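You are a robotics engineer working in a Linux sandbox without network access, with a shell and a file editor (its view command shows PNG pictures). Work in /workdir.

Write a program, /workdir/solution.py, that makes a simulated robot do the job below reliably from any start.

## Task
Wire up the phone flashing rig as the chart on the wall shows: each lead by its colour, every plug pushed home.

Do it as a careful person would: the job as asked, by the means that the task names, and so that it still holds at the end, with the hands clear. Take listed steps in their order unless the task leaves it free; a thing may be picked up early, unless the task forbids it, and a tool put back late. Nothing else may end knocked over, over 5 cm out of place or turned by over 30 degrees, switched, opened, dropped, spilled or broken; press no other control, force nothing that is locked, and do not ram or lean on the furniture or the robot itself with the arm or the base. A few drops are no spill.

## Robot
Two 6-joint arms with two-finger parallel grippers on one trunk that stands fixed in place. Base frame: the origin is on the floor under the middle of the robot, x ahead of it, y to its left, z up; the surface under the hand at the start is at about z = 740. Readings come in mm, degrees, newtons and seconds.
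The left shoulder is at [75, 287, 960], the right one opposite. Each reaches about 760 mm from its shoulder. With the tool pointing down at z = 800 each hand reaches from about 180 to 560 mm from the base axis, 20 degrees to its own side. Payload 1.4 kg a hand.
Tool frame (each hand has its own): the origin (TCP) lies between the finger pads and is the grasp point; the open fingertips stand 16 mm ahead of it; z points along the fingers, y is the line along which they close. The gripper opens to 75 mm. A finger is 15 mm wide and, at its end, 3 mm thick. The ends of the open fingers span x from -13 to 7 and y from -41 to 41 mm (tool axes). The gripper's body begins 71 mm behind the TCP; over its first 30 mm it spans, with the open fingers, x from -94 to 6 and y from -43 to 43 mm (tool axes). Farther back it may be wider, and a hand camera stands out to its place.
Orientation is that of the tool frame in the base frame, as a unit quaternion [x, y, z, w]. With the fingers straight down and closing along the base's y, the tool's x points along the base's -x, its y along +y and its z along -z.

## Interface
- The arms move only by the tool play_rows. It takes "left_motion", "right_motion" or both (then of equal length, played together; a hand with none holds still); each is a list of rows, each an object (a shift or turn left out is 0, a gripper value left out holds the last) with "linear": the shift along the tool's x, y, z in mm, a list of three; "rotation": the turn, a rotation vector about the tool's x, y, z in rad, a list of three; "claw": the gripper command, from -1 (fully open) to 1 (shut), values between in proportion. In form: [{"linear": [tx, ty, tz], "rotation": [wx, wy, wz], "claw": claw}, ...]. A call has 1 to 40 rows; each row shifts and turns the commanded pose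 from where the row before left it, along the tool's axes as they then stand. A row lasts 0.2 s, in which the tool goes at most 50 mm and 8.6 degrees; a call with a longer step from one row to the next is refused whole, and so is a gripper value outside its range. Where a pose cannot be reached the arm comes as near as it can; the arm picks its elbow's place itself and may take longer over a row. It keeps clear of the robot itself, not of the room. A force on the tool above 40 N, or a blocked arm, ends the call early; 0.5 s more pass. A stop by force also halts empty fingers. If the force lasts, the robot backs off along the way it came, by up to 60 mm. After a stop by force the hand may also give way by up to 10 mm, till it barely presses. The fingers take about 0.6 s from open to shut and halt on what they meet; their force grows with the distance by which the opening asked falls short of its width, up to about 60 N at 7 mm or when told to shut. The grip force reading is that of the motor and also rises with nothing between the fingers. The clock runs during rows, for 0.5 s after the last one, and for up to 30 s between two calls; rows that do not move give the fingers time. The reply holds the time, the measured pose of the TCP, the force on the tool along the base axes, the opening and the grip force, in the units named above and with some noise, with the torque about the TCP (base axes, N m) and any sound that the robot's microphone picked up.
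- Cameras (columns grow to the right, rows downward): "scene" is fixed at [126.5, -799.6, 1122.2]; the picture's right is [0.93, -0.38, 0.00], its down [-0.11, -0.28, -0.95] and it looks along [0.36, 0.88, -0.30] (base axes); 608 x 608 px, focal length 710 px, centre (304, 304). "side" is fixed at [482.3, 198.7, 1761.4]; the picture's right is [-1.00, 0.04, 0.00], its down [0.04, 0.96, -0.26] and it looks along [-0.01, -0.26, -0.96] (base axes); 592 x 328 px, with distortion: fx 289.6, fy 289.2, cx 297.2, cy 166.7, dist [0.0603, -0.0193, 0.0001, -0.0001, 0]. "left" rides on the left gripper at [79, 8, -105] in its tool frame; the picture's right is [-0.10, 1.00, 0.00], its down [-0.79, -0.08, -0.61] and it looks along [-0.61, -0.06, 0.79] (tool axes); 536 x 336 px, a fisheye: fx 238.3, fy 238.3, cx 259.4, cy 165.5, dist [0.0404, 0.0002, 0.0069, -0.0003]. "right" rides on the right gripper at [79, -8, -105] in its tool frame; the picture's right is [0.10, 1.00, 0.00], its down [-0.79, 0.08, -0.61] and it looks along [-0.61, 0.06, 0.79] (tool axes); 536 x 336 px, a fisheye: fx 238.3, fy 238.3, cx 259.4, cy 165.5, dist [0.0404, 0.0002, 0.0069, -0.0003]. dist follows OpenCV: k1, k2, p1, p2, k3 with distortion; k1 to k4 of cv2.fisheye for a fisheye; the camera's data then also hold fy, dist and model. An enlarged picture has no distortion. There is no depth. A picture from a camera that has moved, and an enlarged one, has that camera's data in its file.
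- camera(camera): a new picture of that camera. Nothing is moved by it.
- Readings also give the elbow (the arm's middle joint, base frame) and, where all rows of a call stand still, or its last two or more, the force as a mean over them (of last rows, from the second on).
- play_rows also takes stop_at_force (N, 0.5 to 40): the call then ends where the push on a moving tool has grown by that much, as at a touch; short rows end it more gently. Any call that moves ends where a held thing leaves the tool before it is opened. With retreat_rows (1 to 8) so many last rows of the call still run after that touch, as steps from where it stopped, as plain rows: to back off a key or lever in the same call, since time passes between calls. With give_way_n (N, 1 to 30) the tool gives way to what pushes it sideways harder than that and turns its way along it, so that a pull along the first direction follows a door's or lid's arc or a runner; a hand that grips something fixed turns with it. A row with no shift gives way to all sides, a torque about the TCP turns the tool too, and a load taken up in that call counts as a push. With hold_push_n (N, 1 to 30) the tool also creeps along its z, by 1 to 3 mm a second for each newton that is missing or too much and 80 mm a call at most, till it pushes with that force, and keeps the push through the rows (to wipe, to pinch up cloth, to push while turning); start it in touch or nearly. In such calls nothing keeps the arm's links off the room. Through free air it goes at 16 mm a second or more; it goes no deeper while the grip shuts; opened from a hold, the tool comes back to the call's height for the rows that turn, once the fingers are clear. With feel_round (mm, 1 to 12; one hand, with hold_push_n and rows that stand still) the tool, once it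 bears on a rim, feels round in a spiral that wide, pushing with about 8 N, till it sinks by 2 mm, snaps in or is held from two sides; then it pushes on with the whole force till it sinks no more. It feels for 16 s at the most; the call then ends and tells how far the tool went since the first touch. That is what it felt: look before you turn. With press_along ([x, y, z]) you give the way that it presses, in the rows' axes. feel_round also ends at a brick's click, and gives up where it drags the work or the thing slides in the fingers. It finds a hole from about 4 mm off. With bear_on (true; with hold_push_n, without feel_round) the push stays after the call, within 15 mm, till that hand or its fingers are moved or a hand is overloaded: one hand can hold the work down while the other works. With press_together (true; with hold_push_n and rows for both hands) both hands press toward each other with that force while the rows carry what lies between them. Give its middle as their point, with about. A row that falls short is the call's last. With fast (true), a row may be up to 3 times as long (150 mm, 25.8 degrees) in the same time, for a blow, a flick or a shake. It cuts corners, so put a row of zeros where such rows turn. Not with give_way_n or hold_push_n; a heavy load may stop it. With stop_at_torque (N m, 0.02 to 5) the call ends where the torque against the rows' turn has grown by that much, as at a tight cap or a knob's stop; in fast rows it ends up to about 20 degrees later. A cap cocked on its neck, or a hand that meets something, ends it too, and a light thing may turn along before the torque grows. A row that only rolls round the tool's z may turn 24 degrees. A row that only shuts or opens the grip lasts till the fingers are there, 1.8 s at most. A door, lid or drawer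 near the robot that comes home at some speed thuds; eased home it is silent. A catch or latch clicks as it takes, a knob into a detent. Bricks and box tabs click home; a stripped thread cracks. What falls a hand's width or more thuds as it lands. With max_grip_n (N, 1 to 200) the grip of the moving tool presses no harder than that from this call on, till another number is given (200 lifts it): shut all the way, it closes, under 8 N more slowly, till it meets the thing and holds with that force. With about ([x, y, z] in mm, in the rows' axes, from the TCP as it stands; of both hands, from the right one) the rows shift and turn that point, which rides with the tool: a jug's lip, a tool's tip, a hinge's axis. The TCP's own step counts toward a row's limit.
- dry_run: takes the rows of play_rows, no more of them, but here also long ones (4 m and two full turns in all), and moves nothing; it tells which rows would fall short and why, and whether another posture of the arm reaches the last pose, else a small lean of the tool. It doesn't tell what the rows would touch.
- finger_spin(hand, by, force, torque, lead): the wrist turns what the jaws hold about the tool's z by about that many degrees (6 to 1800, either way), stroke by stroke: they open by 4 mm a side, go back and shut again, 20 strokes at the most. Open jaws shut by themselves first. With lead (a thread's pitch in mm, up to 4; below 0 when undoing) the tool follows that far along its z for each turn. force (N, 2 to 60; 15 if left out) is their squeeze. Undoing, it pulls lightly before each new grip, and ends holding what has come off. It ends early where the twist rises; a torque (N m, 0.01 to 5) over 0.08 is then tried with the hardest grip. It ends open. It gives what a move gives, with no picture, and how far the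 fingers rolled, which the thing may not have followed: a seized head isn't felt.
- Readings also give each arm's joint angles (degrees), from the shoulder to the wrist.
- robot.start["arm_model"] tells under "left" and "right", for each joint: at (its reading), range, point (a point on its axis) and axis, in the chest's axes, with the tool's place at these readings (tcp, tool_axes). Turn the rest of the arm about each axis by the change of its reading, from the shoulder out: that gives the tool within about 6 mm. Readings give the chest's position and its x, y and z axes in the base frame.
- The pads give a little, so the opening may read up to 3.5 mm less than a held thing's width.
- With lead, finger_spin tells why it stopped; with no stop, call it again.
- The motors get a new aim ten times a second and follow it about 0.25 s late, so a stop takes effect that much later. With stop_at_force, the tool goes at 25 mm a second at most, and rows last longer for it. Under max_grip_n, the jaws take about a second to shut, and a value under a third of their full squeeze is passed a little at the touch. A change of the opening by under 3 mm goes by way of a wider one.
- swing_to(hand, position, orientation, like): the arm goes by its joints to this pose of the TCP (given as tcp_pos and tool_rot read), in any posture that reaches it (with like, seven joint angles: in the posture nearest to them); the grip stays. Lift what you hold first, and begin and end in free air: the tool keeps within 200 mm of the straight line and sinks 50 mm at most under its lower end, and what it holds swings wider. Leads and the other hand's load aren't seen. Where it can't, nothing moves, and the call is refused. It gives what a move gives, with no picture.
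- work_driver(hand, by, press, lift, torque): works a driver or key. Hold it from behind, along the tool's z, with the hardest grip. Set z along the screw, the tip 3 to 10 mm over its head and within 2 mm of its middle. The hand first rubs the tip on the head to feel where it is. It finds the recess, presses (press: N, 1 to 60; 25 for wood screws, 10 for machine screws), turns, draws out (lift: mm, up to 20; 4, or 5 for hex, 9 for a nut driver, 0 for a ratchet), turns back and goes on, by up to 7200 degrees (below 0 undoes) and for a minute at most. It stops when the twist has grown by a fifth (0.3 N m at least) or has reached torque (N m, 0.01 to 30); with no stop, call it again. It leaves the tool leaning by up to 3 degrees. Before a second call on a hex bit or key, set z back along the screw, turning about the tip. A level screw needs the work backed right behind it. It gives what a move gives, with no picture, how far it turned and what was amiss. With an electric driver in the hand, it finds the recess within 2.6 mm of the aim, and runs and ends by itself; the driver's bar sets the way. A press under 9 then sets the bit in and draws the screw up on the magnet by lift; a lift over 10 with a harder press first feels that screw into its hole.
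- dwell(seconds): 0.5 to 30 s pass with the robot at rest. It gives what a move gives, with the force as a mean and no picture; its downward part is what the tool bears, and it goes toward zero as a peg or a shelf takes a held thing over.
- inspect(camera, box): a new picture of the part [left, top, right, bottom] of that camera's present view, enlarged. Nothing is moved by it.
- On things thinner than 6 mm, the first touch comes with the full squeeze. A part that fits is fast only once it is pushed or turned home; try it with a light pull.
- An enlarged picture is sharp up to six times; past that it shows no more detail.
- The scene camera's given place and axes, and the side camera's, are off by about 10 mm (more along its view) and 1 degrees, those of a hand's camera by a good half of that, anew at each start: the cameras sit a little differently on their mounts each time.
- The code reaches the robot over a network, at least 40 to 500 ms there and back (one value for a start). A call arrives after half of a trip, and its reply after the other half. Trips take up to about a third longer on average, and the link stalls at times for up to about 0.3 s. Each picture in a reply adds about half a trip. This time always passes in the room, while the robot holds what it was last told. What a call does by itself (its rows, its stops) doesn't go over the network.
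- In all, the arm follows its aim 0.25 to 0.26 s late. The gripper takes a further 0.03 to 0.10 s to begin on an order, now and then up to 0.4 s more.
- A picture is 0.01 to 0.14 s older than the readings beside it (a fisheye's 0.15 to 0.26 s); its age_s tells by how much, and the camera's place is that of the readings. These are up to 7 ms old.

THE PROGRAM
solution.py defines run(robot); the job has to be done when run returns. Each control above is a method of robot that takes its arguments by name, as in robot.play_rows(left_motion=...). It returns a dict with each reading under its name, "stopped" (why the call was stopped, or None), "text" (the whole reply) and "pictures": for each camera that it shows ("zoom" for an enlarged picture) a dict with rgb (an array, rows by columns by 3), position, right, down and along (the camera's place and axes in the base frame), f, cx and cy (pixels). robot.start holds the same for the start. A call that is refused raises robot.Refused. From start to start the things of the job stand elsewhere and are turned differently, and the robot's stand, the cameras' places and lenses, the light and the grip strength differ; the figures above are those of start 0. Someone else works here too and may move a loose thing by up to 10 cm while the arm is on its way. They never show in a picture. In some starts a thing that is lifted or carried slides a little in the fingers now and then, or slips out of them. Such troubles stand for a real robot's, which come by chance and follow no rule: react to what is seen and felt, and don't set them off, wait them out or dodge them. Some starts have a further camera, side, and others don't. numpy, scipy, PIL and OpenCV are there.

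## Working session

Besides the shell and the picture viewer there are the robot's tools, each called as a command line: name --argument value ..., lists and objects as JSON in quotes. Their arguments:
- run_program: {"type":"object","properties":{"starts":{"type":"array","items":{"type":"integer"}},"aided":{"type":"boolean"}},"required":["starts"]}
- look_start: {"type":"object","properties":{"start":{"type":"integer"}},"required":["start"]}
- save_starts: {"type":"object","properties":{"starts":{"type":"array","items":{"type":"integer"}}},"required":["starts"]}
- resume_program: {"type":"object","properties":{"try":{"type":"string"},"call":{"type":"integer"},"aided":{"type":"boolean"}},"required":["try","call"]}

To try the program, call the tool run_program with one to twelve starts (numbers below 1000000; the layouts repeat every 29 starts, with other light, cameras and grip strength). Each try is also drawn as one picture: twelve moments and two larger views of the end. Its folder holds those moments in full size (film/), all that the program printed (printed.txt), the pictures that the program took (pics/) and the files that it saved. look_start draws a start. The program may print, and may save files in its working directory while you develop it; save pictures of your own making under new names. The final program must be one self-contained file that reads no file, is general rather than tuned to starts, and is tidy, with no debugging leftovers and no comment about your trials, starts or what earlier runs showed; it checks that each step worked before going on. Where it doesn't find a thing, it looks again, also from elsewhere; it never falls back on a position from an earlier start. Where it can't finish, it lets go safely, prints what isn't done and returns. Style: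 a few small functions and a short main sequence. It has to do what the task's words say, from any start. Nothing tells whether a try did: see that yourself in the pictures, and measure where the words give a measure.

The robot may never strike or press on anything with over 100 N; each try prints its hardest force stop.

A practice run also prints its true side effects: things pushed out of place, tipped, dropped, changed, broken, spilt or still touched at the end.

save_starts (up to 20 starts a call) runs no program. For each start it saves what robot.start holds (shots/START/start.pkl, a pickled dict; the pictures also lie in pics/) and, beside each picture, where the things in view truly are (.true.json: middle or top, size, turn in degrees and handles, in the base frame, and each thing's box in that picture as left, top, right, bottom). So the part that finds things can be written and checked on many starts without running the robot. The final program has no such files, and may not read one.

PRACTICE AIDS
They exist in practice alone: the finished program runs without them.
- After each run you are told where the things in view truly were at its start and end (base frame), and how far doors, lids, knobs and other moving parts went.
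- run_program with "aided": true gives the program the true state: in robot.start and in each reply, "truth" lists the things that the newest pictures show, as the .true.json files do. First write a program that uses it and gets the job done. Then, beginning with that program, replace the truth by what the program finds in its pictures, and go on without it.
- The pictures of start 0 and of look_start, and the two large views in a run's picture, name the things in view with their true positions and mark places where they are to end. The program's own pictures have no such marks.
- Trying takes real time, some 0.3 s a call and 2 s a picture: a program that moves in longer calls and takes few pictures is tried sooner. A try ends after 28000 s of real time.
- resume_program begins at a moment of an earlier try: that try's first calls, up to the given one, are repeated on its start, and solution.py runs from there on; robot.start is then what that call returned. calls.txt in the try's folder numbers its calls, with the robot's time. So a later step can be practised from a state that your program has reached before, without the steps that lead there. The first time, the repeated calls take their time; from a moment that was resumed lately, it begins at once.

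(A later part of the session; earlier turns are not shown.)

run_program --starts '[263,264,265,266,269,271,272,274,276,277,286,287]'

```text
start 263: the program ran to its end; ended at 939 s after 800 calls; force stops 0; side effects: none; picture: runs/040_start263/film.png
truly, at the start (base frame, mm): red lead middle [427.0, 95.0, 742.0]; red plug middle [421.0, 342.0, 745.0], turned 1.0 degrees; red plug middle [434.0, -151.0, 745.0], turned -179.0 degrees; orange lead middle [342.0, 151.0, 742.0]; orange plug middle [315.0, 396.0, 745.0], turned 7.0 degrees; orange plug middle [372.0, -94.0, 745.0], turned -173.0 degrees; white lead middle [416.0, -15.0, 742.0]; white plug middle [409.0, 231.0, 745.0], turned 1.0 degrees; white plug middle [421.0, -260.0, 744.0], turned -179.0 degrees; green lead middle [317.0, -15.0, 742.0]; green plug middle [301.0, 230.0, 744.0], turned 4.0 degrees; green plug middle [332.0, -261.0, 745.0], turned -176.0 degrees; bench supply middle [538.0, 143.0, 795.0], turned -85.0 degrees; current meter middle [560.0, 297.0, 788.0], turned -89.0 degrees; phone cradle middle [559.0, -40.0, 776.0], turned -90.0 degrees; flashing unit middle [551.0, -190.0, 783.0], turned -90.0 degrees
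truly, at the end (base frame, mm): red lead middle [353.0, 228.0, 755.0]; red plug middle [485.0, 327.0, 776.0], turned -89.0 degrees; red plug middle [450.0, 172.0, 776.0], turned -86.0 degrees; orange lead middle [367.0, 117.0, 761.0]; orange plug middle [486.0, 262.0, 776.0], turned -86.0 degrees; orange plug middle [474.0, -5.0, 767.0], turned -87.0 degrees; white lead middle [351.0, -37.0, 757.0]; white plug middle [456.0, 101.0, 776.0], turned -89.0 degrees; white plug middle [475.0, -156.0, 776.0], turned -89.0 degrees; green lead middle [352.0, -141.0, 762.0]; green plug middle [473.0, -63.0, 802.0], turned -88.0 degrees; green plug middle [476.0, -224.0, 776.0], turned -89.0 degrees; current meter middle [560.0, 297.0, 787.0], turned -89.0 degrees; flashing unit middle [551.0, -190.0, 783.0], turned -90.0 degrees; bench supply middle [538.0, 143.0, 795.0], turned -85.0 degrees; phone cradle middle [559.0, -40.0, 776.0], turned -90.0 degrees
All four leads are plugged in as the chart shows.

start 264: the program ran to its end; ended at 1143 s after 886 calls; force stops 0; side effects: none; picture: runs/040_start264/film.png
truly, at the start (base frame, mm): red lead middle [447.0, -13.0, 742.0]; red plug middle [458.0, 234.0, 745.0], turned -3.0 degrees; red plug middle [436.0, -259.0, 745.0], turned 177.0 degrees; orange lead middle [358.0, -76.0, 742.0]; orange plug middle [332.0, 169.0, 745.0], turned 6.0 degrees; orange plug middle [384.0, -321.0, 745.0], turned -174.0 degrees; white lead middle [414.0, -191.0, 742.0]; white plug middle [405.0, 56.0, 745.0], turned 2.0 degrees; white plug middle [422.0, -436.0, 744.0], turned -178.0 degrees; green lead middle [354.0, -207.0, 742.0]; green plug middle [317.0, 35.0, 744.0], turned 14.0 degrees; green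 plug middle [376.0, -453.0, 745.0], turned -176.0 degrees; bench supply middle [547.0, -19.0, 795.0], turned -95.0 degrees; phone cradle middle [554.0, -179.0, 776.0], turned -86.0 degrees; flashing unit middle [538.0, -339.0, 783.0], turned -100.0 degrees; current meter middle [552.0, 148.0, 788.0], turned -79.0 degrees
truly, at the end (base frame, mm): red lead middle [369.0, 59.0, 758.0]; red plug middle [485.0, 177.0, 776.0], turned -84.0 degrees; red plug middle [465.0, 24.0, 776.0], turned -96.0 degrees; orange lead middle [366.0, -21.0, 758.0]; orange plug middle [492.0, 114.0, 777.0], turned -87.0 degrees; orange plug middle [467.0, -148.0, 766.0], turned -87.0 degrees; white lead middle [347.0, -171.0, 755.0]; white plug middle [459.0, -49.0, 777.0], turned -91.0 degrees; white plug middle [469.0, -293.0, 776.0], turned -99.0 degrees; green lead middle [341.0, -268.0, 764.0]; green plug middle [470.0, -206.0, 803.0], turned -88.0 degrees; green plug middle [458.0, -360.0, 776.0], turned -100.0 degrees; flashing unit middle [538.0, -339.0, 783.0], turned -100.0 degrees; phone cradle middle [554.0, -179.0, 776.0], turned -86.0 degrees; current meter middle [562.0, 154.0, 788.0], turned -83.0 degrees; bench supply middle [547.0, -19.0, 795.0], turned -95.0 degrees
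All four leads are plugged in as the chart shows.

start 265: the program ran to its end; ended at 2395 s after 1372 calls; force stops 0; side effects: none; picture: runs/040_start265/film.png
truly, at the start (base frame, mm): red lead middle [435.0, 156.0, 743.0]; red plug middle [443.0, 403.0, 745.0], turned 0.0 degrees; red plug middle [440.0, -90.0, 746.0], turned -174.0 degrees; orange lead middle [325.0, 39.0, 742.0]; orange plug middle [347.0, 285.0, 745.0], turned -5.0 degrees; orange plug middle [305.0, -207.0, 745.0], turned 175.0 degrees; white lead middle [417.0, 7.0, 742.0]; white plug middle [412.0, 254.0, 745.0], turned 1.0 degrees; white plug middle [420.0, -238.0, 744.0], turned -179.0 degrees; green lead middle [437.0, -121.0, 742.0]; green plug middle [457.0, 123.0, 744.0], turned -2.0 degrees; green plug middle [417.0, -366.0, 745.0], turned 176.0 degrees; bench supply middle [559.0, 85.0, 795.0], turned -90.0 degrees; current meter middle [552.0, 251.0, 788.0], turned -85.0 degrees; phone cradle middle [552.0, -75.0, 776.0], turned -83.0 degrees; flashing unit middle [539.0, -250.0, 783.0], turned -94.0 degrees
truly, at the end (base frame, mm): red lead middle [351.0, 192.0, 755.0]; red plug middle [476.0, 277.0, 776.0], turned -86.0 degrees; red plug middle [475.0, 120.0, 776.0], turned -89.0 degrees; orange lead middle [359.0, 75.0, 757.0]; orange plug middle [481.0, 213.0, 776.0], turned -85.0 degrees; orange plug middle [464.0, -51.0, 767.0], turned -80.0 degrees; white lead middle [357.0, -76.0, 754.0]; white plug middle [475.0, 48.0, 776.0], turned -90.0 degrees; white plug middle [466.0, -211.0, 775.0], turned -94.0 degrees; green lead middle [429.0, -145.0, 769.0]; green plug middle [470.0, -107.0, 803.0], turned -83.0 degrees; green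 plug middle [463.0, -279.0, 776.0], turned -94.0 degrees; flashing unit middle [539.0, -250.0, 783.0], turned -94.0 degrees; current meter middle [553.0, 251.0, 788.0], turned -85.0 degrees; bench supply middle [560.0, 84.0, 795.0], turned -90.0 degrees; phone cradle middle [552.0, -75.0, 776.0], turned -83.0 degrees
cradle PHONE: the fingers did not shut on the plug as they should
cradle PHONE: the plug would not go in
cradle PHONE: the fingers did not shut on the plug as they should
All four leads are plugged in as the chart shows.

start 266: the program ran to its end; ended at 947 s after 706 calls; force stops 0; side effects: none; picture: runs/040_start266/film.png
truly, at the start (base frame, mm): red lead middle [423.0, 25.0, 743.0]; red plug middle [384.0, 266.0, 745.0], turned 4.0 degrees; red plug middle [443.0, -217.0, 745.0], turned 172.0 degrees; orange lead middle [353.0, -8.0, 742.0]; orange plug middle [342.0, 238.0, 745.0], turned -2.0 degrees; orange plug middle [370.0, -254.0, 745.0], turned -177.0 degrees; white lead middle [414.0, -143.0, 742.0]; white plug middle [440.0, 101.0, 745.0], turned -9.0 degrees; white plug middle [417.0, -386.0, 744.0], turned -179.0 degrees; green lead middle [312.0, -90.0, 743.0]; green plug middle [352.0, 151.0, 745.0], turned -14.0 degrees; green plug middle [278.0, -334.0, 745.0], turned 172.0 degrees; bench supply middle [540.0, -17.0, 795.0], turned -94.0 degrees; phone cradle middle [559.0, -184.0, 776.0], turned -89.0 degrees; flashing unit middle [569.0, -360.0, 783.0], turned -90.0 degrees; current meter middle [561.0, 157.0, 788.0], turned -90.0 degrees
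truly, at the end (base frame, mm): red lead middle [360.0, 92.0, 756.0]; red plug middle [492.0, 187.0, 776.0], turned -88.0 degrees; red plug middle [457.0, 25.0, 776.0], turned -94.0 degrees; orange lead middle [372.0, -13.0, 755.0]; orange plug middle [494.0, 123.0, 776.0], turned -87.0 degrees; orange plug middle [474.0, -148.0, 766.0], turned -93.0 degrees; white lead middle [363.0, -203.0, 756.0]; white plug middle [452.0, -49.0, 776.0], turned -88.0 degrees; white plug middle [493.0, -327.0, 775.0], turned -90.0 degrees; green lead middle [372.0, -269.0, 766.0]; green plug middle [474.0, -207.0, 803.0], turned -89.0 degrees; green plug middle [494.0, -394.0, 776.0], turned -91.0 degrees; flashing unit middle [569.0, -360.0, 782.0], turned -90.0 degrees; phone cradle middle [559.0, -184.0, 776.0], turned -89.0 degrees; current meter middle [568.0, 158.0, 788.0], turned -88.0 degrees; bench supply middle [540.0, -17.0, 795.0], turned -94.0 degrees
All four leads are plugged in as the chart shows.

start 269: the program ran to its end; ended at 1445 s after 1043 calls; force stops 0; side effects: none; picture: runs/040_start269/film.png
truly, at the start (base frame, mm): red lead middle [458.0, 149.0, 742.0]; red plug middle [472.0, 396.0, 745.0], turned -3.0 degrees; red plug middle [444.0, -97.0, 745.0], turned 177.0 degrees; orange lead middle [377.0, -66.0, 742.0]; orange plug middle [379.0, 181.0, 745.0], turned 0.0 degrees; orange plug middle [379.0, -313.0, 745.0], turned 180.0 degrees; white lead middle [395.0, 34.0, 742.0]; white plug middle [398.0, 281.0, 745.0], turned -1.0 degrees; white plug middle [390.0, -210.0, 744.0], turned 179.0 degrees; green lead middle [286.0, -9.0, 742.0]; green plug middle [240.0, 231.0, 744.0], turned 11.0 degrees; green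 plug middle [333.0, -252.0, 745.0], turned -169.0 degrees; bench supply middle [557.0, 90.0, 795.0], turned -91.0 degrees; current meter middle [560.0, 259.0, 788.0], turned -92.0 degrees; phone cradle middle [548.0, -83.0, 776.0], turned -90.0 degrees; flashing unit middle [541.0, -256.0, 783.0], turned -96.0 degrees
truly, at the end (base frame, mm): red lead middle [365.0, 185.0, 756.0]; red plug middle [490.0, 282.0, 776.0], turned -87.0 degrees; red plug middle [473.0, 127.0, 776.0], turned -92.0 degrees; orange lead middle [370.0, 82.0, 758.0]; orange plug middle [493.0, 218.0, 776.0], turned -87.0 degrees; orange plug middle [474.0, -43.0, 766.0], turned -90.0 degrees; white lead middle [358.0, -82.0, 755.0]; white plug middle [472.0, 55.0, 776.0], turned -92.0 degrees; white plug middle [469.0, -213.0, 775.0], turned -96.0 degrees; green lead middle [357.0, -149.0, 765.0]; green plug middle [470.0, -99.0, 803.0], turned -96.0 degrees; green plug middle [463.0, -281.0, 776.0], turned -97.0 degrees; current meter middle [566.0, 254.0, 787.0], turned -87.0 degrees; flashing unit middle [541.0, -256.0, 782.0], turned -96.0 degrees; bench supply middle [558.0, 90.0, 795.0], turned -91.0 degrees; phone cradle middle [557.0, -82.0, 776.0], turned -93.0 degrees
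flasher DATA: the plug slipped
All four leads are plugged in as the chart shows.

start 271: the program ran to its end; ended at 913 s after 720 calls; force stops 0; side effects: none; picture: runs/040_start271/film.png
truly, at the start (base frame, mm): red lead middle [414.0, 244.0, 742.0]; red plug middle [384.0, 482.0, 745.0], turned 0.0 degrees; red plug middle [438.0, 7.0, 745.0], turned 169.0 degrees; orange lead middle [340.0, 172.0, 742.0]; orange plug middle [309.0, 417.0, 745.0], turned 9.0 degrees; orange plug middle [371.0, -72.0, 745.0], turned -173.0 degrees; white lead middle [394.0, 97.0, 744.0]; white plug middle [426.0, 341.0, 745.0], turned -7.0 degrees; white plug middle [377.0, -145.0, 744.0], turned 178.0 degrees; green lead middle [384.0, 20.0, 743.0]; green plug middle [286.0, 242.0, 744.0], turned 30.0 degrees; green plug middle [434.0, -214.0, 745.0], turned 172.0 degrees; bench supply middle [551.0, 184.0, 795.0], turned -89.0 degrees; current meter middle [554.0, 337.0, 788.0], turned -86.0 degrees; flashing unit middle [532.0, -162.0, 783.0], turned -90.0 degrees; phone cradle middle [546.0, 5.0, 776.0], turned -91.0 degrees
truly, at the end (base frame, mm): red lead middle [387.0, 236.0, 767.0]; red plug middle [478.0, 365.0, 776.0], turned -86.0 degrees; red plug middle [466.0, 217.0, 777.0], turned -88.0 degrees; orange lead middle [358.0, 175.0, 753.0]; orange plug middle [482.0, 301.0, 776.0], turned -87.0 degrees; orange plug middle [462.0, 44.0, 766.0], turned -95.0 degrees; white lead middle [350.0, 2.0, 756.0]; white plug middle [466.0, 144.0, 777.0], turned -84.0 degrees; white plug middle [457.0, -133.0, 776.0], turned -85.0 degrees; green lead middle [338.0, -102.0, 764.0]; green plug middle [459.0, -17.0, 803.0], turned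 -84.0 degrees; green plug middle [460.0, -199.0, 776.0], turned -91.0 degrees; current meter middle [555.0, 338.0, 788.0], turned -86.0 degrees; flashing unit middle [534.0, -163.0, 782.0], turned -88.0 degrees; bench supply middle [551.0, 184.0, 795.0], turned -89.0 degrees
All four leads are plugged in as the chart shows.

start 272: the program ran to its end; ended at 1441 s after 1128 calls; force stops 0; side effects: none; picture: runs/040_start272/film.png
truly, at the start (base frame, mm): red lead middle [496.0, 3.0, 742.0]; red plug middle [487.0, 250.0, 745.0], turned 2.0 degrees; red plug middle [505.0, -243.0, 745.0], turned -178.0 degrees; orange lead middle [440.0, -76.0, 743.0]; orange plug middle [452.0, 169.0, 745.0], turned -2.0 degrees; orange plug middle [431.0, -321.0, 745.0], turned -177.0 degrees; white lead middle [403.0, -114.0, 743.0]; white plug middle [332.0, 123.0, 745.0], turned 13.0 degrees; white plug middle [473.0, -348.0, 744.0], turned -167.0 degrees; green lead middle [353.0, -42.0, 742.0]; green plug middle [379.0, 201.0, 744.0], turned -5.0 degrees; green plug middle [329.0, -288.0, 745.0], turned 174.0 degrees; bench supply middle [604.0, -19.0, 795.0], turned -88.0 degrees; current meter middle [595.0, 135.0, 788.0], turned -88.0 degrees; phone cradle middle [609.0, -190.0, 776.0], turned -90.0 degrees; flashing unit middle [607.0, -346.0, 783.0], turned -91.0 degrees
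truly, at the end (base frame, mm): red lead middle [417.0, 69.0, 758.0]; red plug middle [532.0, 180.0, 776.0], turned -94.0 degrees; red plug middle [518.0, 15.0, 777.0], turned -90.0 degrees; orange lead middle [416.0, -17.0, 753.0]; orange plug middle [528.0, 116.0, 776.0], turned -94.0 degrees; orange plug middle [525.0, -154.0, 766.0], turned -90.0 degrees; white lead middle [451.0, -193.0, 775.0]; white plug middle [520.0, -56.0, 777.0], turned -90.0 degrees; white plug middle [532.0, -311.0, 775.0], turned -89.0 degrees; green lead middle [414.0, -309.0, 773.0]; green plug middle [523.0, -213.0, 805.0], turned 93.0 degrees; green plug middle [532.0, -379.0, 776.0], turned -90.0 degrees; flashing unit middle [608.0, -346.0, 783.0], turned -91.0 degrees; phone cradle middle [610.0, -190.0, 776.0], turned -90.0 degrees; current meter middle [604.0, 143.0, 788.0], turned -94.0 degrees
cradle PHONE: the plug has turned in the fingers
cradle PHONE: the fingers did not shut on the plug as they should
cradle PHONE: the plug slipped
All four leads are plugged in as the chart shows.

start 274: the program ran to its end; ended at 1322 s after 935 calls; force stops 0; side effects: none; picture: runs/040_start274/film.png
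truly, at the start (base frame, mm): red lead middle [437.0, 159.0, 742.0]; red plug middle [428.0, 405.0, 745.0], turned 2.0 degrees; red plug middle [443.0, -88.0, 745.0], turned -178.0 degrees; orange lead middle [335.0, 177.0, 743.0]; orange plug middle [389.0, 418.0, 745.0], turned -12.0 degrees; orange plug middle [286.0, -64.0, 745.0], turned 168.0 degrees; white lead middle [422.0, 88.0, 742.0]; white plug middle [419.0, 335.0, 745.0], turned -1.0 degrees; white plug middle [426.0, -157.0, 744.0], turned -179.0 degrees; green lead middle [310.0, 106.0, 742.0]; green plug middle [323.0, 351.0, 744.0], turned -3.0 degrees; green plug middle [297.0, -140.0, 745.0], turned 177.0 degrees; bench supply middle [536.0, 183.0, 795.0], turned -93.0 degrees; current meter middle [569.0, 355.0, 788.0], turned -90.0 degrees; flashing unit middle [554.0, -148.0, 783.0], turned -84.0 degrees; phone cradle middle [550.0, 19.0, 776.0], turned -82.0 degrees
truly, at the end (base frame, mm): red lead middle [359.0, 286.0, 755.0]; red plug middle [495.0, 386.0, 776.0], turned -89.0 degrees; red plug middle [454.0, 223.0, 776.0], turned -92.0 degrees; orange lead middle [370.0, 171.0, 761.0]; orange plug middle [495.0, 322.0, 776.0], turned -88.0 degrees; orange plug middle [461.0, 44.0, 767.0], turned -85.0 degrees; white lead middle [357.0, 0.0, 758.0]; white plug middle [450.0, 151.0, 777.0], turned -93.0 degrees; white plug middle [478.0, -132.0, 775.0], turned -81.0 degrees; green lead middle [362.0, -134.0, 770.0]; green plug middle [468.0, -15.0, 803.0], turned 100.0 degrees; green plug middle [492.0, -199.0, 777.0], turned -79.0 degrees; current meter middle [569.0, 355.0, 788.0], turned -90.0 degrees; bench supply middle [536.0, 183.0, 795.0], turned -93.0 degrees; flashing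 unit middle [559.0, -152.0, 783.0], turned -79.0 degrees
All four leads are plugged in as the chart shows.

start 276: the program ran to its end; ended at 838 s after 682 calls; force stops 0; side effects: none; picture: runs/040_start276/film.png
truly, at the start (base frame, mm): red lead middle [452.0, 119.0, 742.0]; red plug middle [465.0, 366.0, 745.0], turned -4.0 degrees; red plug middle [462.0, -126.0, 745.0], turned -169.0 degrees; orange lead middle [370.0, 51.0, 742.0]; orange plug middle [381.0, 297.0, 745.0], turned -2.0 degrees; orange plug middle [363.0, -196.0, 745.0], turned 178.0 degrees; white lead middle [427.0, -33.0, 742.0]; white plug middle [423.0, 214.0, 745.0], turned 1.0 degrees; white plug middle [430.0, -278.0, 744.0], turned -179.0 degrees; green lead middle [298.0, -1.0, 742.0]; green plug middle [315.0, 244.0, 744.0], turned -4.0 degrees; green plug middle [282.0, -247.0, 745.0], turned 176.0 degrees; flashing unit middle [539.0, -256.0, 783.0], turned -91.0 degrees; phone cradle middle [549.0, -95.0, 776.0], turned -97.0 degrees; bench supply middle [550.0, 86.0, 795.0], turned -87.0 degrees; current meter middle [568.0, 245.0, 788.0], turned -88.0 degrees
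truly, at the end (base frame, mm): red lead middle [365.0, 173.0, 757.0]; red plug middle [492.0, 274.0, 776.0], turned -88.0 degrees; red plug middle [464.0, 118.0, 776.0], turned -88.0 degrees; orange lead middle [366.0, 76.0, 757.0]; orange plug middle [494.0, 210.0, 776.0], turned -86.0 degrees; orange plug middle [469.0, -50.0, 766.0], turned -93.0 degrees; white lead middle [354.0, -91.0, 755.0]; white plug middle [467.0, 47.0, 777.0], turned -92.0 degrees; white plug middle [464.0, -224.0, 775.0], turned -90.0 degrees; green lead middle [341.0, -203.0, 769.0]; green plug middle [460.0, -108.0, 803.0], turned 90.0 degrees; green plug middle [465.0, -292.0, 777.0], turned -90.0 degrees; flashing unit middle [540.0, -258.0, 783.0], turned -90.0 degrees; current meter middle [568.0, 245.0, 788.0], turned -88.0 degrees; phone cradle middle [549.0, -94.0, 776.0], turned -97.0 degrees; bench supply middle [551.0, 86.0, 795.0], turned -87.0 degrees
All four leads are plugged in as the chart shows.

start 277: the program ran to its end; ended at 1769 s after 1450 calls; force stops 0; side effects: none; picture: runs/040_start277/film.png
truly, at the start (base frame, mm): red lead middle [428.0, 158.0, 742.0]; red plug middle [387.0, 401.0, 745.0], turned 9.0 degrees; red plug middle [463.0, -86.0, 745.0], turned -171.0 degrees; orange lead middle [363.0, 33.0, 746.0]; orange plug middle [424.0, 271.0, 745.0], turned 161.0 degrees; orange plug middle [295.0, -204.0, 745.0], turned -21.0 degrees; white lead middle [414.0, -68.0, 742.0]; white plug middle [406.0, 178.0, 745.0], turned 2.0 degrees; white plug middle [417.0, -312.0, 744.0], turned -180.0 degrees; green lead middle [327.0, 51.0, 742.0]; green plug middle [316.0, 295.0, 744.0], turned 3.0 degrees; green plug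 middle [340.0, -196.0, 745.0], turned -178.0 degrees; bench supply middle [559.0, 85.0, 795.0], turned -90.0 degrees; flashing unit middle [546.0, -257.0, 783.0], turned -87.0 degrees; phone cradle middle [559.0, -90.0, 776.0], turned -90.0 degrees; current meter middle [563.0, 241.0, 788.0], turned -90.0 degrees
truly, at the end (base frame, mm): red lead middle [363.0, 183.0, 756.0]; red plug middle [490.0, 273.0, 776.0], turned -90.0 degrees; red plug middle [475.0, 120.0, 776.0], turned -91.0 degrees; orange lead middle [366.0, 75.0, 757.0]; orange plug middle [489.0, 208.0, 776.0], turned 91.0 degrees; orange plug middle [474.0, -54.0, 765.0], turned 91.0 degrees; white lead middle [374.0, -119.0, 753.0]; white plug middle [475.0, 48.0, 776.0], turned -89.0 degrees; white plug middle [475.0, -250.0, 775.0], turned -80.0 degrees; green lead middle [366.0, -222.0, 762.0]; green plug middle [473.0, -113.0, 803.0], turned -87.0 degrees; green plug middle [492.0, -317.0, 776.0], turned -77.0 degrees; flashing unit middle [557.0, -267.0, 783.0], turned -77.0 degrees; current meter middle [564.0, 240.0, 788.0], turned -90.0 degrees; phone cradle middle [559.0, -90.0, 776.0], turned -90.0 degrees; bench supply middle [560.0, 84.0, 795.0], turned -90.0 degrees
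cradle PHONE: the fingers did not shut on the plug as they should
cradle PHONE: the fingers did not shut on the plug as they should
cradle PHONE: the fingers did not shut on the plug as they should
cradle PHONE: its plug was not found
cradle PHONE: its plug was not found
cradle PHONE: its plug was not found
cradle PHONE: the fingers did not shut on the plug as they should
All four leads are plugged in as the chart shows.

start 286: the program ran to its end; ended at 776 s after 612 calls; force stops 0; side effects: none; picture: runs/040_start286/film.png
truly, at the start (base frame, mm): red lead middle [455.0, 185.0, 742.0]; red plug middle [445.0, 432.0, 745.0], turned 2.0 degrees; red plug middle [466.0, -61.0, 745.0], turned -178.0 degrees; orange lead middle [372.0, 139.0, 742.0]; orange plug middle [375.0, 386.0, 745.0], turned 0.0 degrees; orange plug middle [372.0, -108.0, 745.0], turned 180.0 degrees; white lead middle [432.0, 2.0, 742.0]; white plug middle [416.0, 249.0, 745.0], turned 4.0 degrees; white plug middle [447.0, -242.0, 744.0], turned -176.0 degrees; green lead middle [299.0, 36.0, 742.0]; green plug middle [287.0, 281.0, 744.0], turned 3.0 degrees; green plug middle [310.0, -210.0, 745.0], turned -177.0 degrees; bench supply middle [549.0, 136.0, 795.0], turned -89.0 degrees; current meter middle [544.0, 290.0, 788.0], turned -87.0 degrees; flashing unit middle [545.0, -191.0, 783.0], turned -85.0 degrees; phone cradle middle [559.0, -40.0, 776.0], turned -90.0 degrees
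truly, at the end (base frame, mm): red lead middle [349.0, 218.0, 755.0]; red plug middle [468.0, 317.0, 776.0], turned -86.0 degrees; red plug middle [463.0, 171.0, 776.0], turned -90.0 degrees; orange lead middle [357.0, 118.0, 757.0]; orange plug middle [473.0, 253.0, 776.0], turned -85.0 degrees; orange plug middle [475.0, -4.0, 767.0], turned -92.0 degrees; white lead middle [353.0, -38.0, 757.0]; white plug middle [464.0, 100.0, 776.0], turned -93.0 degrees; white plug middle [466.0, -164.0, 776.0], turned -85.0 degrees; green lead middle [352.0, -148.0, 763.0]; green plug middle [473.0, -63.0, 803.0], turned -87.0 degrees; green plug middle [473.0, -232.0, 776.0], turned -83.0 degrees; current meter middle [545.0, 290.0, 787.0], turned -86.0 degrees; flashing unit middle [545.0, -191.0, 782.0], turned -85.0 degrees; bench supply middle [549.0, 136.0, 795.0], turned -89.0 degrees; phone cradle middle [559.0, -40.0, 776.0], turned -90.0 degrees
All four leads are plugged in as the chart shows.

start 287: the program ran to its end; ended at 1249 s after 799 calls; force stops 0; side effects: none; picture: runs/040_start287/film.png
truly, at the start (base frame, mm): red lead middle [480.0, 167.0, 742.0]; red plug middle [473.0, 413.0, 745.0], turned 2.0 degrees; red plug middle [487.0, -80.0, 745.0], turned -178.0 degrees; orange lead middle [373.0, 202.0, 743.0]; orange plug middle [402.0, 446.0, 745.0], turned 0.0 degrees; orange plug middle [343.0, -43.0, 745.0], turned 173.0 degrees; white lead middle [402.0, 135.0, 743.0]; white plug middle [358.0, 374.0, 745.0], turned 10.0 degrees; white plug middle [457.0, -99.0, 746.0], turned -174.0 degrees; green lead middle [435.0, 18.0, 743.0]; green plug middle [405.0, 257.0, 744.0], turned 21.0 degrees; green plug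 middle [460.0, -227.0, 745.0], turned -173.0 degrees; current meter middle [590.0, 343.0, 788.0], turned -85.0 degrees; bench supply middle [601.0, 181.0, 795.0], turned -96.0 degrees; flashing unit middle [582.0, -145.0, 783.0], turned -86.0 degrees; phone cradle middle [594.0, 10.0, 776.0], turned -90.0 degrees
truly, at the end (base frame, mm): red lead middle [393.0, 285.0, 755.0]; red plug middle [514.0, 369.0, 776.0], turned -85.0 degrees; red plug middle [521.0, 225.0, 776.0], turned -96.0 degrees; orange lead middle [403.0, 178.0, 757.0]; orange plug middle [519.0, 305.0, 776.0], turned -85.0 degrees; orange plug middle [523.0, 64.0, 767.0], turned -99.0 degrees; white lead middle [398.0, 21.0, 755.0]; white plug middle [513.0, 154.0, 777.0], turned -97.0 degrees; white plug middle [504.0, -117.0, 776.0], turned -86.0 degrees; green lead middle [392.0, -90.0, 769.0]; green plug middle [514.0, 4.0, 803.0], turned 89.0 degrees; green plug middle [510.0, -185.0, 777.0], turned -86.0 degrees; current meter middle [591.0, 343.0, 787.0], turned -85.0 degrees; bench supply middle [601.0, 181.0, 795.0], turned -96.0 degrees; flashing unit middle [582.0, -145.0, 783.0], turned -86.0 degrees
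All four leads are plugged in as the chart shows.
```

```bash
cd /workdir && ls; cmp solution.py final040.py && echo same; wc -l solution.py; cat tools/ends.py | head -80; ls runs | tail -15
```

```text
dev
ends036.txt
ends039.txt
final036.py
final039.py
final040.py
pics
runs
shots
solution.py
src
src036
src039
src040
start0
tools
view
same
1343 solution.py
import sys,numpy as np
# line: start | 8 plugs x y z (IN DC OUT BATT USB POWER PHONE DATA) | meter supply cradle flasher x y turn
S=[('IN',0,33,35.5),('DC',1,37,35.5),('OUT',0,-33,35.5),('BATT',2,36.7,25.5),('USB',1,-37,35.5),('POWER',3,35,35.5),('PHONE',2,-23.8,63.3),('DATA',3,-35,35.5)]
D=[120,140,140,120]; A=[]
for l in sys.stdin:
    st,p,b=l.split('|'); p=np.array(p.split(),float).reshape(8,3); b=np.array(b.split(),float).reshape(4,3); row=[]
    for q,(n,i,y,z) in zip(p,S):
        a=np.radians(b[i,2]+90); d=q[:2]-b[i,:2]
        row.append((-(d@(np.cos(a),np.sin(a)))-D[i]/2, d@(-np.sin(a),np.cos(a))-y, q[2]-740-z))
    A.append(row); print(st,' '.join(f'{s[0]} {r[0]:.1f}/{r[1]:+.0f}' for s,r in zip(S,row)))
print('mean',np.mean(A,0)[:,0].round(1),'sd',np.std(A,0)[:,0].round(1))
039_start242
039_start249
039_start250
040_start263
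040_start264
040_start265
040_start266
040_start269
040_start271
040_start272
040_start274
040_start276
040_start277
040_start286
040_start287
```

```bash
cd /workdir && ls runs/040_start287 runs/040_start287/film; tail -20 runs/040_start287/printed.txt; echo; for s in 263 264 265 266 269 271 272 274 276 277 286 287; do echo "== $s"; cat runs/040_start$s/printed.txt | cut -c1-200; done; head -3 ends039.txt
```

```text
runs/040_start287:
calls.txt
film
film.png
pics
printed.txt
solution.py

runs/040_start287/film:
00_0s.png
01_42s.png
02_89s.png
03_150s.png
04_213s.png
05_295s.png
06_416s.png
07_575s.png
08_750s.png
09_924s.png
10_1081s.png
11_1249s.png
All four leads are plugged in as the chart shows.

== 263
All four leads are plugged in as the chart shows.
== 264
All four leads are plugged in as the chart shows.
== 265
cradle PHONE: the fingers did not shut on the plug as they should
cradle PHONE: the plug would not go in
cradle PHONE: the fingers did not shut on the plug as they should
All four leads are plugged in as the chart shows.
== 266
All four leads are plugged in as the chart shows.
== 269
flasher DATA: the plug slipped
All four leads are plugged in as the chart shows.
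== 271
All four leads are plugged in as the chart shows.
== 272
cradle PHONE: the plug has turned in the fingers
cradle PHONE: the fingers did not shut on the plug as they should
cradle PHONE: the plug slipped
All four leads are plugged in as the chart shows.
== 274
All four leads are plugged in as the chart shows.
== 276
All four leads are plugged in as the chart shows.
== 277
cradle PHONE: the fingers did not shut on the plug as they should
cradle PHONE: the fingers did not shut on the plug as they should
cradle PHONE: the fingers did not shut on the plug as they should
cradle PHONE: its plug was not found
cradle PHONE: its plug was not found
cradle PHONE: its plug was not found
cradle PHONE: the fingers did not shut on the plug as they should
All four leads are plugged in as the chart shows.
== 286
All four leads are plugged in as the chart shows.
== 287
All four leads are plugged in as the chart shows.
223|477 230 776 457 76 777 486 166 776 474 -105 766 464 2 776 465 -281 776 473 -162 803 470 -349 777|555 208 -83 545 48 -84 559 -140 -90 543 -311 -87
224|518 191 777 508 26 776 524 127 776 520 -156 766 507 -48 776 528 -329 776 516 -214 803 524 -397 776|595 165 -85 593 -11 -91 603 -196 -93 601 -368 -94
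225|493 303 776 474 121 776 486 239 776 473 -15 766 474 49 777 476 -233 776 457 -70 802 459 -299 776|564 263 -96 559 85 -90 547 -69 -104 541 -284 -105
```

```bash
cd /workdir && sed -n 1,140p solution.py; grep -n -i "chart" solution.py
```

```text
"""Wire up the phone flashing rig: calibrate on the boxes, then fetch each plug and push it home by sight and feel."""
import base64
import lzma
from collections import namedtuple
from itertools import islice, product

import cv2
import numpy as np
from scipy.spatial.transform import Rotation

TABLE = 740.0
CLEAR = 890.0  # a tool at this height passes over the boxes
Box = namedtuple('Box', 'width depth height ink')
BOXES = {'meter': Box(120, 120, 95, -1), 'supply': Box(140, 140, 110, -1),
         'cradle': Box(130, 140, 72, 1), 'flasher': Box(130, 120, 85, 1)}

# The print on the four front panels, 2 px a mm: 0 bare, 1 ink, 2 glass or trim.
PANELS = dict(zip(BOXES, np.frombuffer(lzma.decompress(base64.b64decode('''
/Td6WFoAAATm1rRGAgAhARwAAAAQz1jM4yT/CP9dAABv/f//o7f/Rz5IFXI5YVG4kijmo4YH+e7kHoLTL8U6PAFLsX7JiopNE38KAqadalu6DdqK
MeXpFHNtFmZPd1ZRO7Vet8+HjSvXFEtPCSxeB+bgRo/GWZtB73Q4zJxEUqfC/VXZCBokPXaoW91+CURYcTgAmEHMLDlvwKYc7HnJL+PCdUeVQvb9
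i1qgsW0m6VuuEC8pAiolTd8ndmbNuND+g29mI7MJhODv0qxlw/6L94BdqJzyRDO+utwF8a+lhiC7ccobXmuWKd8W6HpmVam0MghNl/6x4mrnNlMC
BqCw8lqmny5kNnGJZEnCjOR26Vtm4PmS3neF4PYsC4Okfx4rW26f6v5MoEJwRd6wD3jzImCVvXv/I16Xp5CzdyvKXD891npNEhXuTbD0BTLPo6SA
dxBtDEkcIjAuejWSgAJq0FmOcLQDdEvNoO0ljCvI12ZtCzIH13hMHDvuERosL2/FOOTEoL5ZQ4/4XZ3A7KbGdj0mJyyCcYuSQvGt1gJb+94t8Qhw
zR+8+KR5gjRyccBCpj/uTZrCpNIQvw+riL22qN4cHtdU8+olNpyun2//tk5Tx4geuOb6ySA7Ts9xWG8A6qHUlfg5uVgy2TVTqQGNx6rhMTv3a5Pg
WGH+Y1YTID+QJlsi4iyiMF/uc+wszSP4Enc8R6hrNgn2EGUijSCvfb0WsQxDhnTrePi0lLrW675c4kh5ezseeMkY12OZ//AHxSNM9hlY8Sgdc+d2
CD1q69rz6C5MJA1uurvli1pLZWO3cEwYYNjBAAkrUvz9QjjZEMVOipESmm2AAeXjqd3U/YEDLv0oe8kNfZl7igXst+BQu6m2ki/ggujqFFDc/qLA
03LfnwtxplH04OtAkj1VyuHgAaLnIa0e9ujmh5o0FjA/pjZi/cmn0FqmN7Icd5FZzrdX3Z5qs5B6TWhFzshbaN7cgZ2QiS/lg2LbZ2Pg85ZHyqfc
CMajSNaIH4fjT6WAHXBtG+l8QCzBMgA7JQ2I4tbwO+TiOfYooFZEYoKqS5bxUda88mRprqCtUT0dP816uiALcXClYSdavcmvVpm58baiZl9HxiD8
il3OH0atlBH/r49xKPyt6MMSphmRaiBQ0Fw0wNnkhASC0bpLSWR7qBG6yjqMnPAOjwrbtqEyI3iGrG+mltgx6dwyW35YDWBpj3VCGxjBdj9wZ35J
6i55FwC8HNUE6aDxBRo5ogEQLaBe5C/iPNmFxiy6sQieqG8mKpi8gwNiUOcinIXmS+mcThMqiwsu0+cIxYU2u/RVFYmQm8e48FWTbSpJvm/NotOX
W0nMrMgAN/v3vDnvcD7R7Fj1dRIDAnaXX9dcgmqV8UqLuyIISA5RE08WU5mIrw72xAb4Eul4h3o+zcDwfggljJ2oYerfS/edDd3JH2rPKRBCZw+B
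+2UHyRWnjV9hncH9aEAVOHu3FlnEW/7lYCasK9gTrtnd1MWrPaToTCTOJ/KDXEkOi9TFSFiYhExc9LQ/PjCGHZ5xncztcwEd2+TaVusVMqdzgVsS
JVNBqAhYrGLGWWrcep0p18VdRF6fxPB+cOVGw1kpJkhSjvyYbWEkMB/8HipChv1JjoK4X4J08wk5OzrYzPeG6u/maSP9t3YrdWUYUFk4/x/rnQci
EPiveeYK90JiRYKMUwrv50MPUvdQXRWK1fLzRD4QPbSNr+VcyxBfC9xUYT2BSKuM5TII7GOWba6pvf8Mk6lJSIbPA4hig6wVC0bLC8PrHOyPcp2L
M0AExwMrRY0zQ0G9QVX1Jp/Jc2vsP1wnXO67nzKq5e4T90vAvnCxr/kWJTV5T/I2a4T1T+k0KrkO3NeAiUdC8bJ5Oxf5wohk6fM+dsSl5/s9MQ+J
wEfk9a8Bbb4pfid5EPgB+mQcCKVJgE4gNK1J4NvksBjlYbiLk0Kfc+5ik5yhb8Jw/hERgj7otQMRgZZiCvUVGXvO6LG/qnWS3T49m47pOC+7Iy88
kvR8edmf9dYDEv9QzPVO08MNUxEZoWIhWYrMNAyPhbxJhYPaIOhyFHHOUYyHL4NmTbIVYvsasfkA/jY2KXrpQqu0TMP5YWn4HsfsbuunMYB0gKSh
ziFCekJbTWmIQvzQquCHSi7DapW1Q2ZZQt0M+NruwaJIKAwT9DoPh+lEeKMaFGxnSnpFQJZtRJdXsyw4pkoEWD+zPUSINPfoB6cGc5Pz06XeERTE
oyK6IZLagJssjDsCuLRFpT6NKWmrLXV9tWLE/CmYxb7MVyzag1Sc0lQE+OMiuUWAFQNr84qB79trBL6fz+qxrLu1wMxnBYpLvY90VfgEQhkZMHuT
fsGLPuRaA8zTawvzFs7hsBv9+Rn9HUtGbtRZIE466JpCt74Tys5JoPC8Whp1CDzPoNPVkMOpCrT3qcS9EBN2e9hsvrjS80cLCWAo1yitmFkaSm+J
2hpTVRmc7ZeqdWLNka5wzJAmxTBQpPFIzR6LAHGxeX0tauDu/zmXLgIpYIr/VpFWHSGVkRwTP5o9zWdHaqIBzPcr3jEt88bIzQVKtd4N9Mc4E89V
juGLDJRnWMTmx73qr7bOSqTJrCd0SoHi5ARXME2uoaQmErfoQJLP9JOD43pGgVR6oFn6xEERvXy65RRSChdttIGCEwRq7nsymVLavTV6z1Fq7ghS
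FlEa7faC2fJK/wQFI6aHCBFAoulqyvo+2gY8nYQ+5g9HGRix8SrYEfBopJkLL6vzOo8RALW3fpi2h95JodX0sUaaH2KO2fAtHN/7Qz+oQtyp1j9O
yWtY0t8soPBBBmpAfaQsl7Yiu9XDKKBw4fG7e4qWOh/zKG1yZGPPjwJnVWOcwy1tqHrc3OE45QkX1T69TJXZMfhkFmuIQ/6uKAr2ipSGTElwT7a2
S2s2sabJBgV/GlM7+I1HVtKwceUn3pmMu7Q+vyGv59uRIehJpGH0BlGL4naALmC8yH/e2qz5ULVvzn0sOLr9erMhCktHgEk50eMGiDbHQg1fu7ts
YDsVuxNygHJaxDCXTV3tuYe8dwfarOUY2QpimSlR5BhQASDG8AXNSv3suJWr7n/8doBMM0aSHV9DRnaI1HAdEMsAAACN+ghgZC+wYwABmxKAygwA
HhwAc7HEZ/sCAAAAAARZWg==
''')), np.uint8).reshape(4, 184, 280)))


class Trouble(Exception):
    """A step did not work out."""


# ---------------------------------------------------------------- geometry

def pose(place=(0, 0, 0), turn=(0, 0, 0)):
    """The 4x4 pose at a place, turned by a rotation vector in degrees."""
    matrix = np.eye(4)
    matrix[:3, :3] = cv2.Rodrigues(np.radians(np.asarray(turn, float)))[0]
    matrix[:3, 3] = place
    return matrix


def twist(matrix):
    """A pose as six numbers: its place and its rotation vector in degrees."""
    return np.r_[matrix[:3, 3], Rotation.from_matrix(matrix[:3, :3]).as_rotvec(degrees=True)]


def nudge(six):
    return pose(six[:3], six[3:6])


def inverse(matrix):
    return np.linalg.inv(matrix)


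def apply(matrix, points):
    return np.asarray(points, float) @ matrix[:3, :3].T + matrix[:3, 3]


def shifted(matrix, by):
    return pose(by) @ matrix


def raised(tool, height):
    """The tool's pose so far above this one. Fingers that lean to the side are drawn up along their lean."""
    up = (0, 0, 1) - tool[2, 1] * tool[:3, 1]
    return shifted(tool, height * up / up[2])


def distance(one, other, axes=3):
    return np.linalg.norm(one[:axes, 3] - other[:axes, 3])


def heading(matrix):
    return np.degrees(np.arctan2(matrix[1, 0], matrix[0, 0]))


def upright(x, y, yaw, z=TABLE):
    return pose((x, y, z), (0, 0, yaw))


def aimed(place, yaw, tilt, lean=0):
    """The tool pointing down, tilted forward along the heading yaw and leaning to the side."""
    return pose(place, (0, 0, yaw)) @ pose(turn=(lean, 0, 0)) @ pose(turn=(0, 180 - tilt, 0))


def settle(misses, values, doubts, rounds=12):
    """Robust least squares. The misses come in units of their expected size; the values lie near 0, within their doubts."""
    values, prior = np.array(values, float), np.diag(1 / np.asarray(doubts, float))
    for turn in range(rounds):
        miss = misses(values)
        slopes = np.transpose([(misses(values + step) - miss) / 1e-3 for step in np.eye(len(values)) * 1e-3])
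        scale = max(1.5, 2 * np.median(np.abs(miss)) * (turn < rounds / 2))
        weights = 1 / np.sqrt(1 + (miss / scale) ** 2)
        values -= np.linalg.lstsq(np.r_[slopes * weights[:, None], prior], np.r_[miss * weights, prior @ values], rcond=None)[0]
    return values, misses(values)


class Picture:
    """A picture with the pose of its camera."""

    def __init__(self, data, place):
        self.data, self.rgb, self.pose = data, data['rgb'], place

    def project(self, points):
        local, data = apply(inverse(self.pose), points), self.data
        if data.get('model') == 'fisheye':
            radius = np.hypot(local[..., 0], local[..., 1]) + 1e-9
            angle = np.arctan2(radius, local[..., 2])
            scale = angle * np.polyval([*data['dist'][::-1], 1], angle ** 2) / radius
        else:
            scale = 1 / np.maximum(local[..., 2], 1)
        return local[..., :2] * scale[..., None] * data['f'] + (data['cx'], data['cy'])

    def sample(self, points):
        """The colours seen at a grid of points in space."""
        return cv2.remap(self.rgb, self.project(points).astype(np.float32), None, cv2.INTER_LINEAR)

697:# The wall chart, in the order of work: a lead that is plugged in at both ends hangs over the table as a loop,
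700:CHART = (Socket('meter OUT', 'orange', BARREL, 'meter', -33, 35.5, 0.6),
754:    return next(other for other in CHART if other.colour == socket.colour and other != socket)
1323:    failures = dict.fromkeys(CHART, 0)
1325:        for socket, _ in product(CHART, range(3)):
1330:        if all(map(rig.filled.get, CHART)):
1342:    missing = [f'{socket.colour} lead to {socket.label}' for socket in CHART if rig is None or not rig.filled.get(socket)]
1343:    print(f'Not done: {", ".join(missing)}.' if missing else 'All four leads are plugged in as the chart shows.')
```

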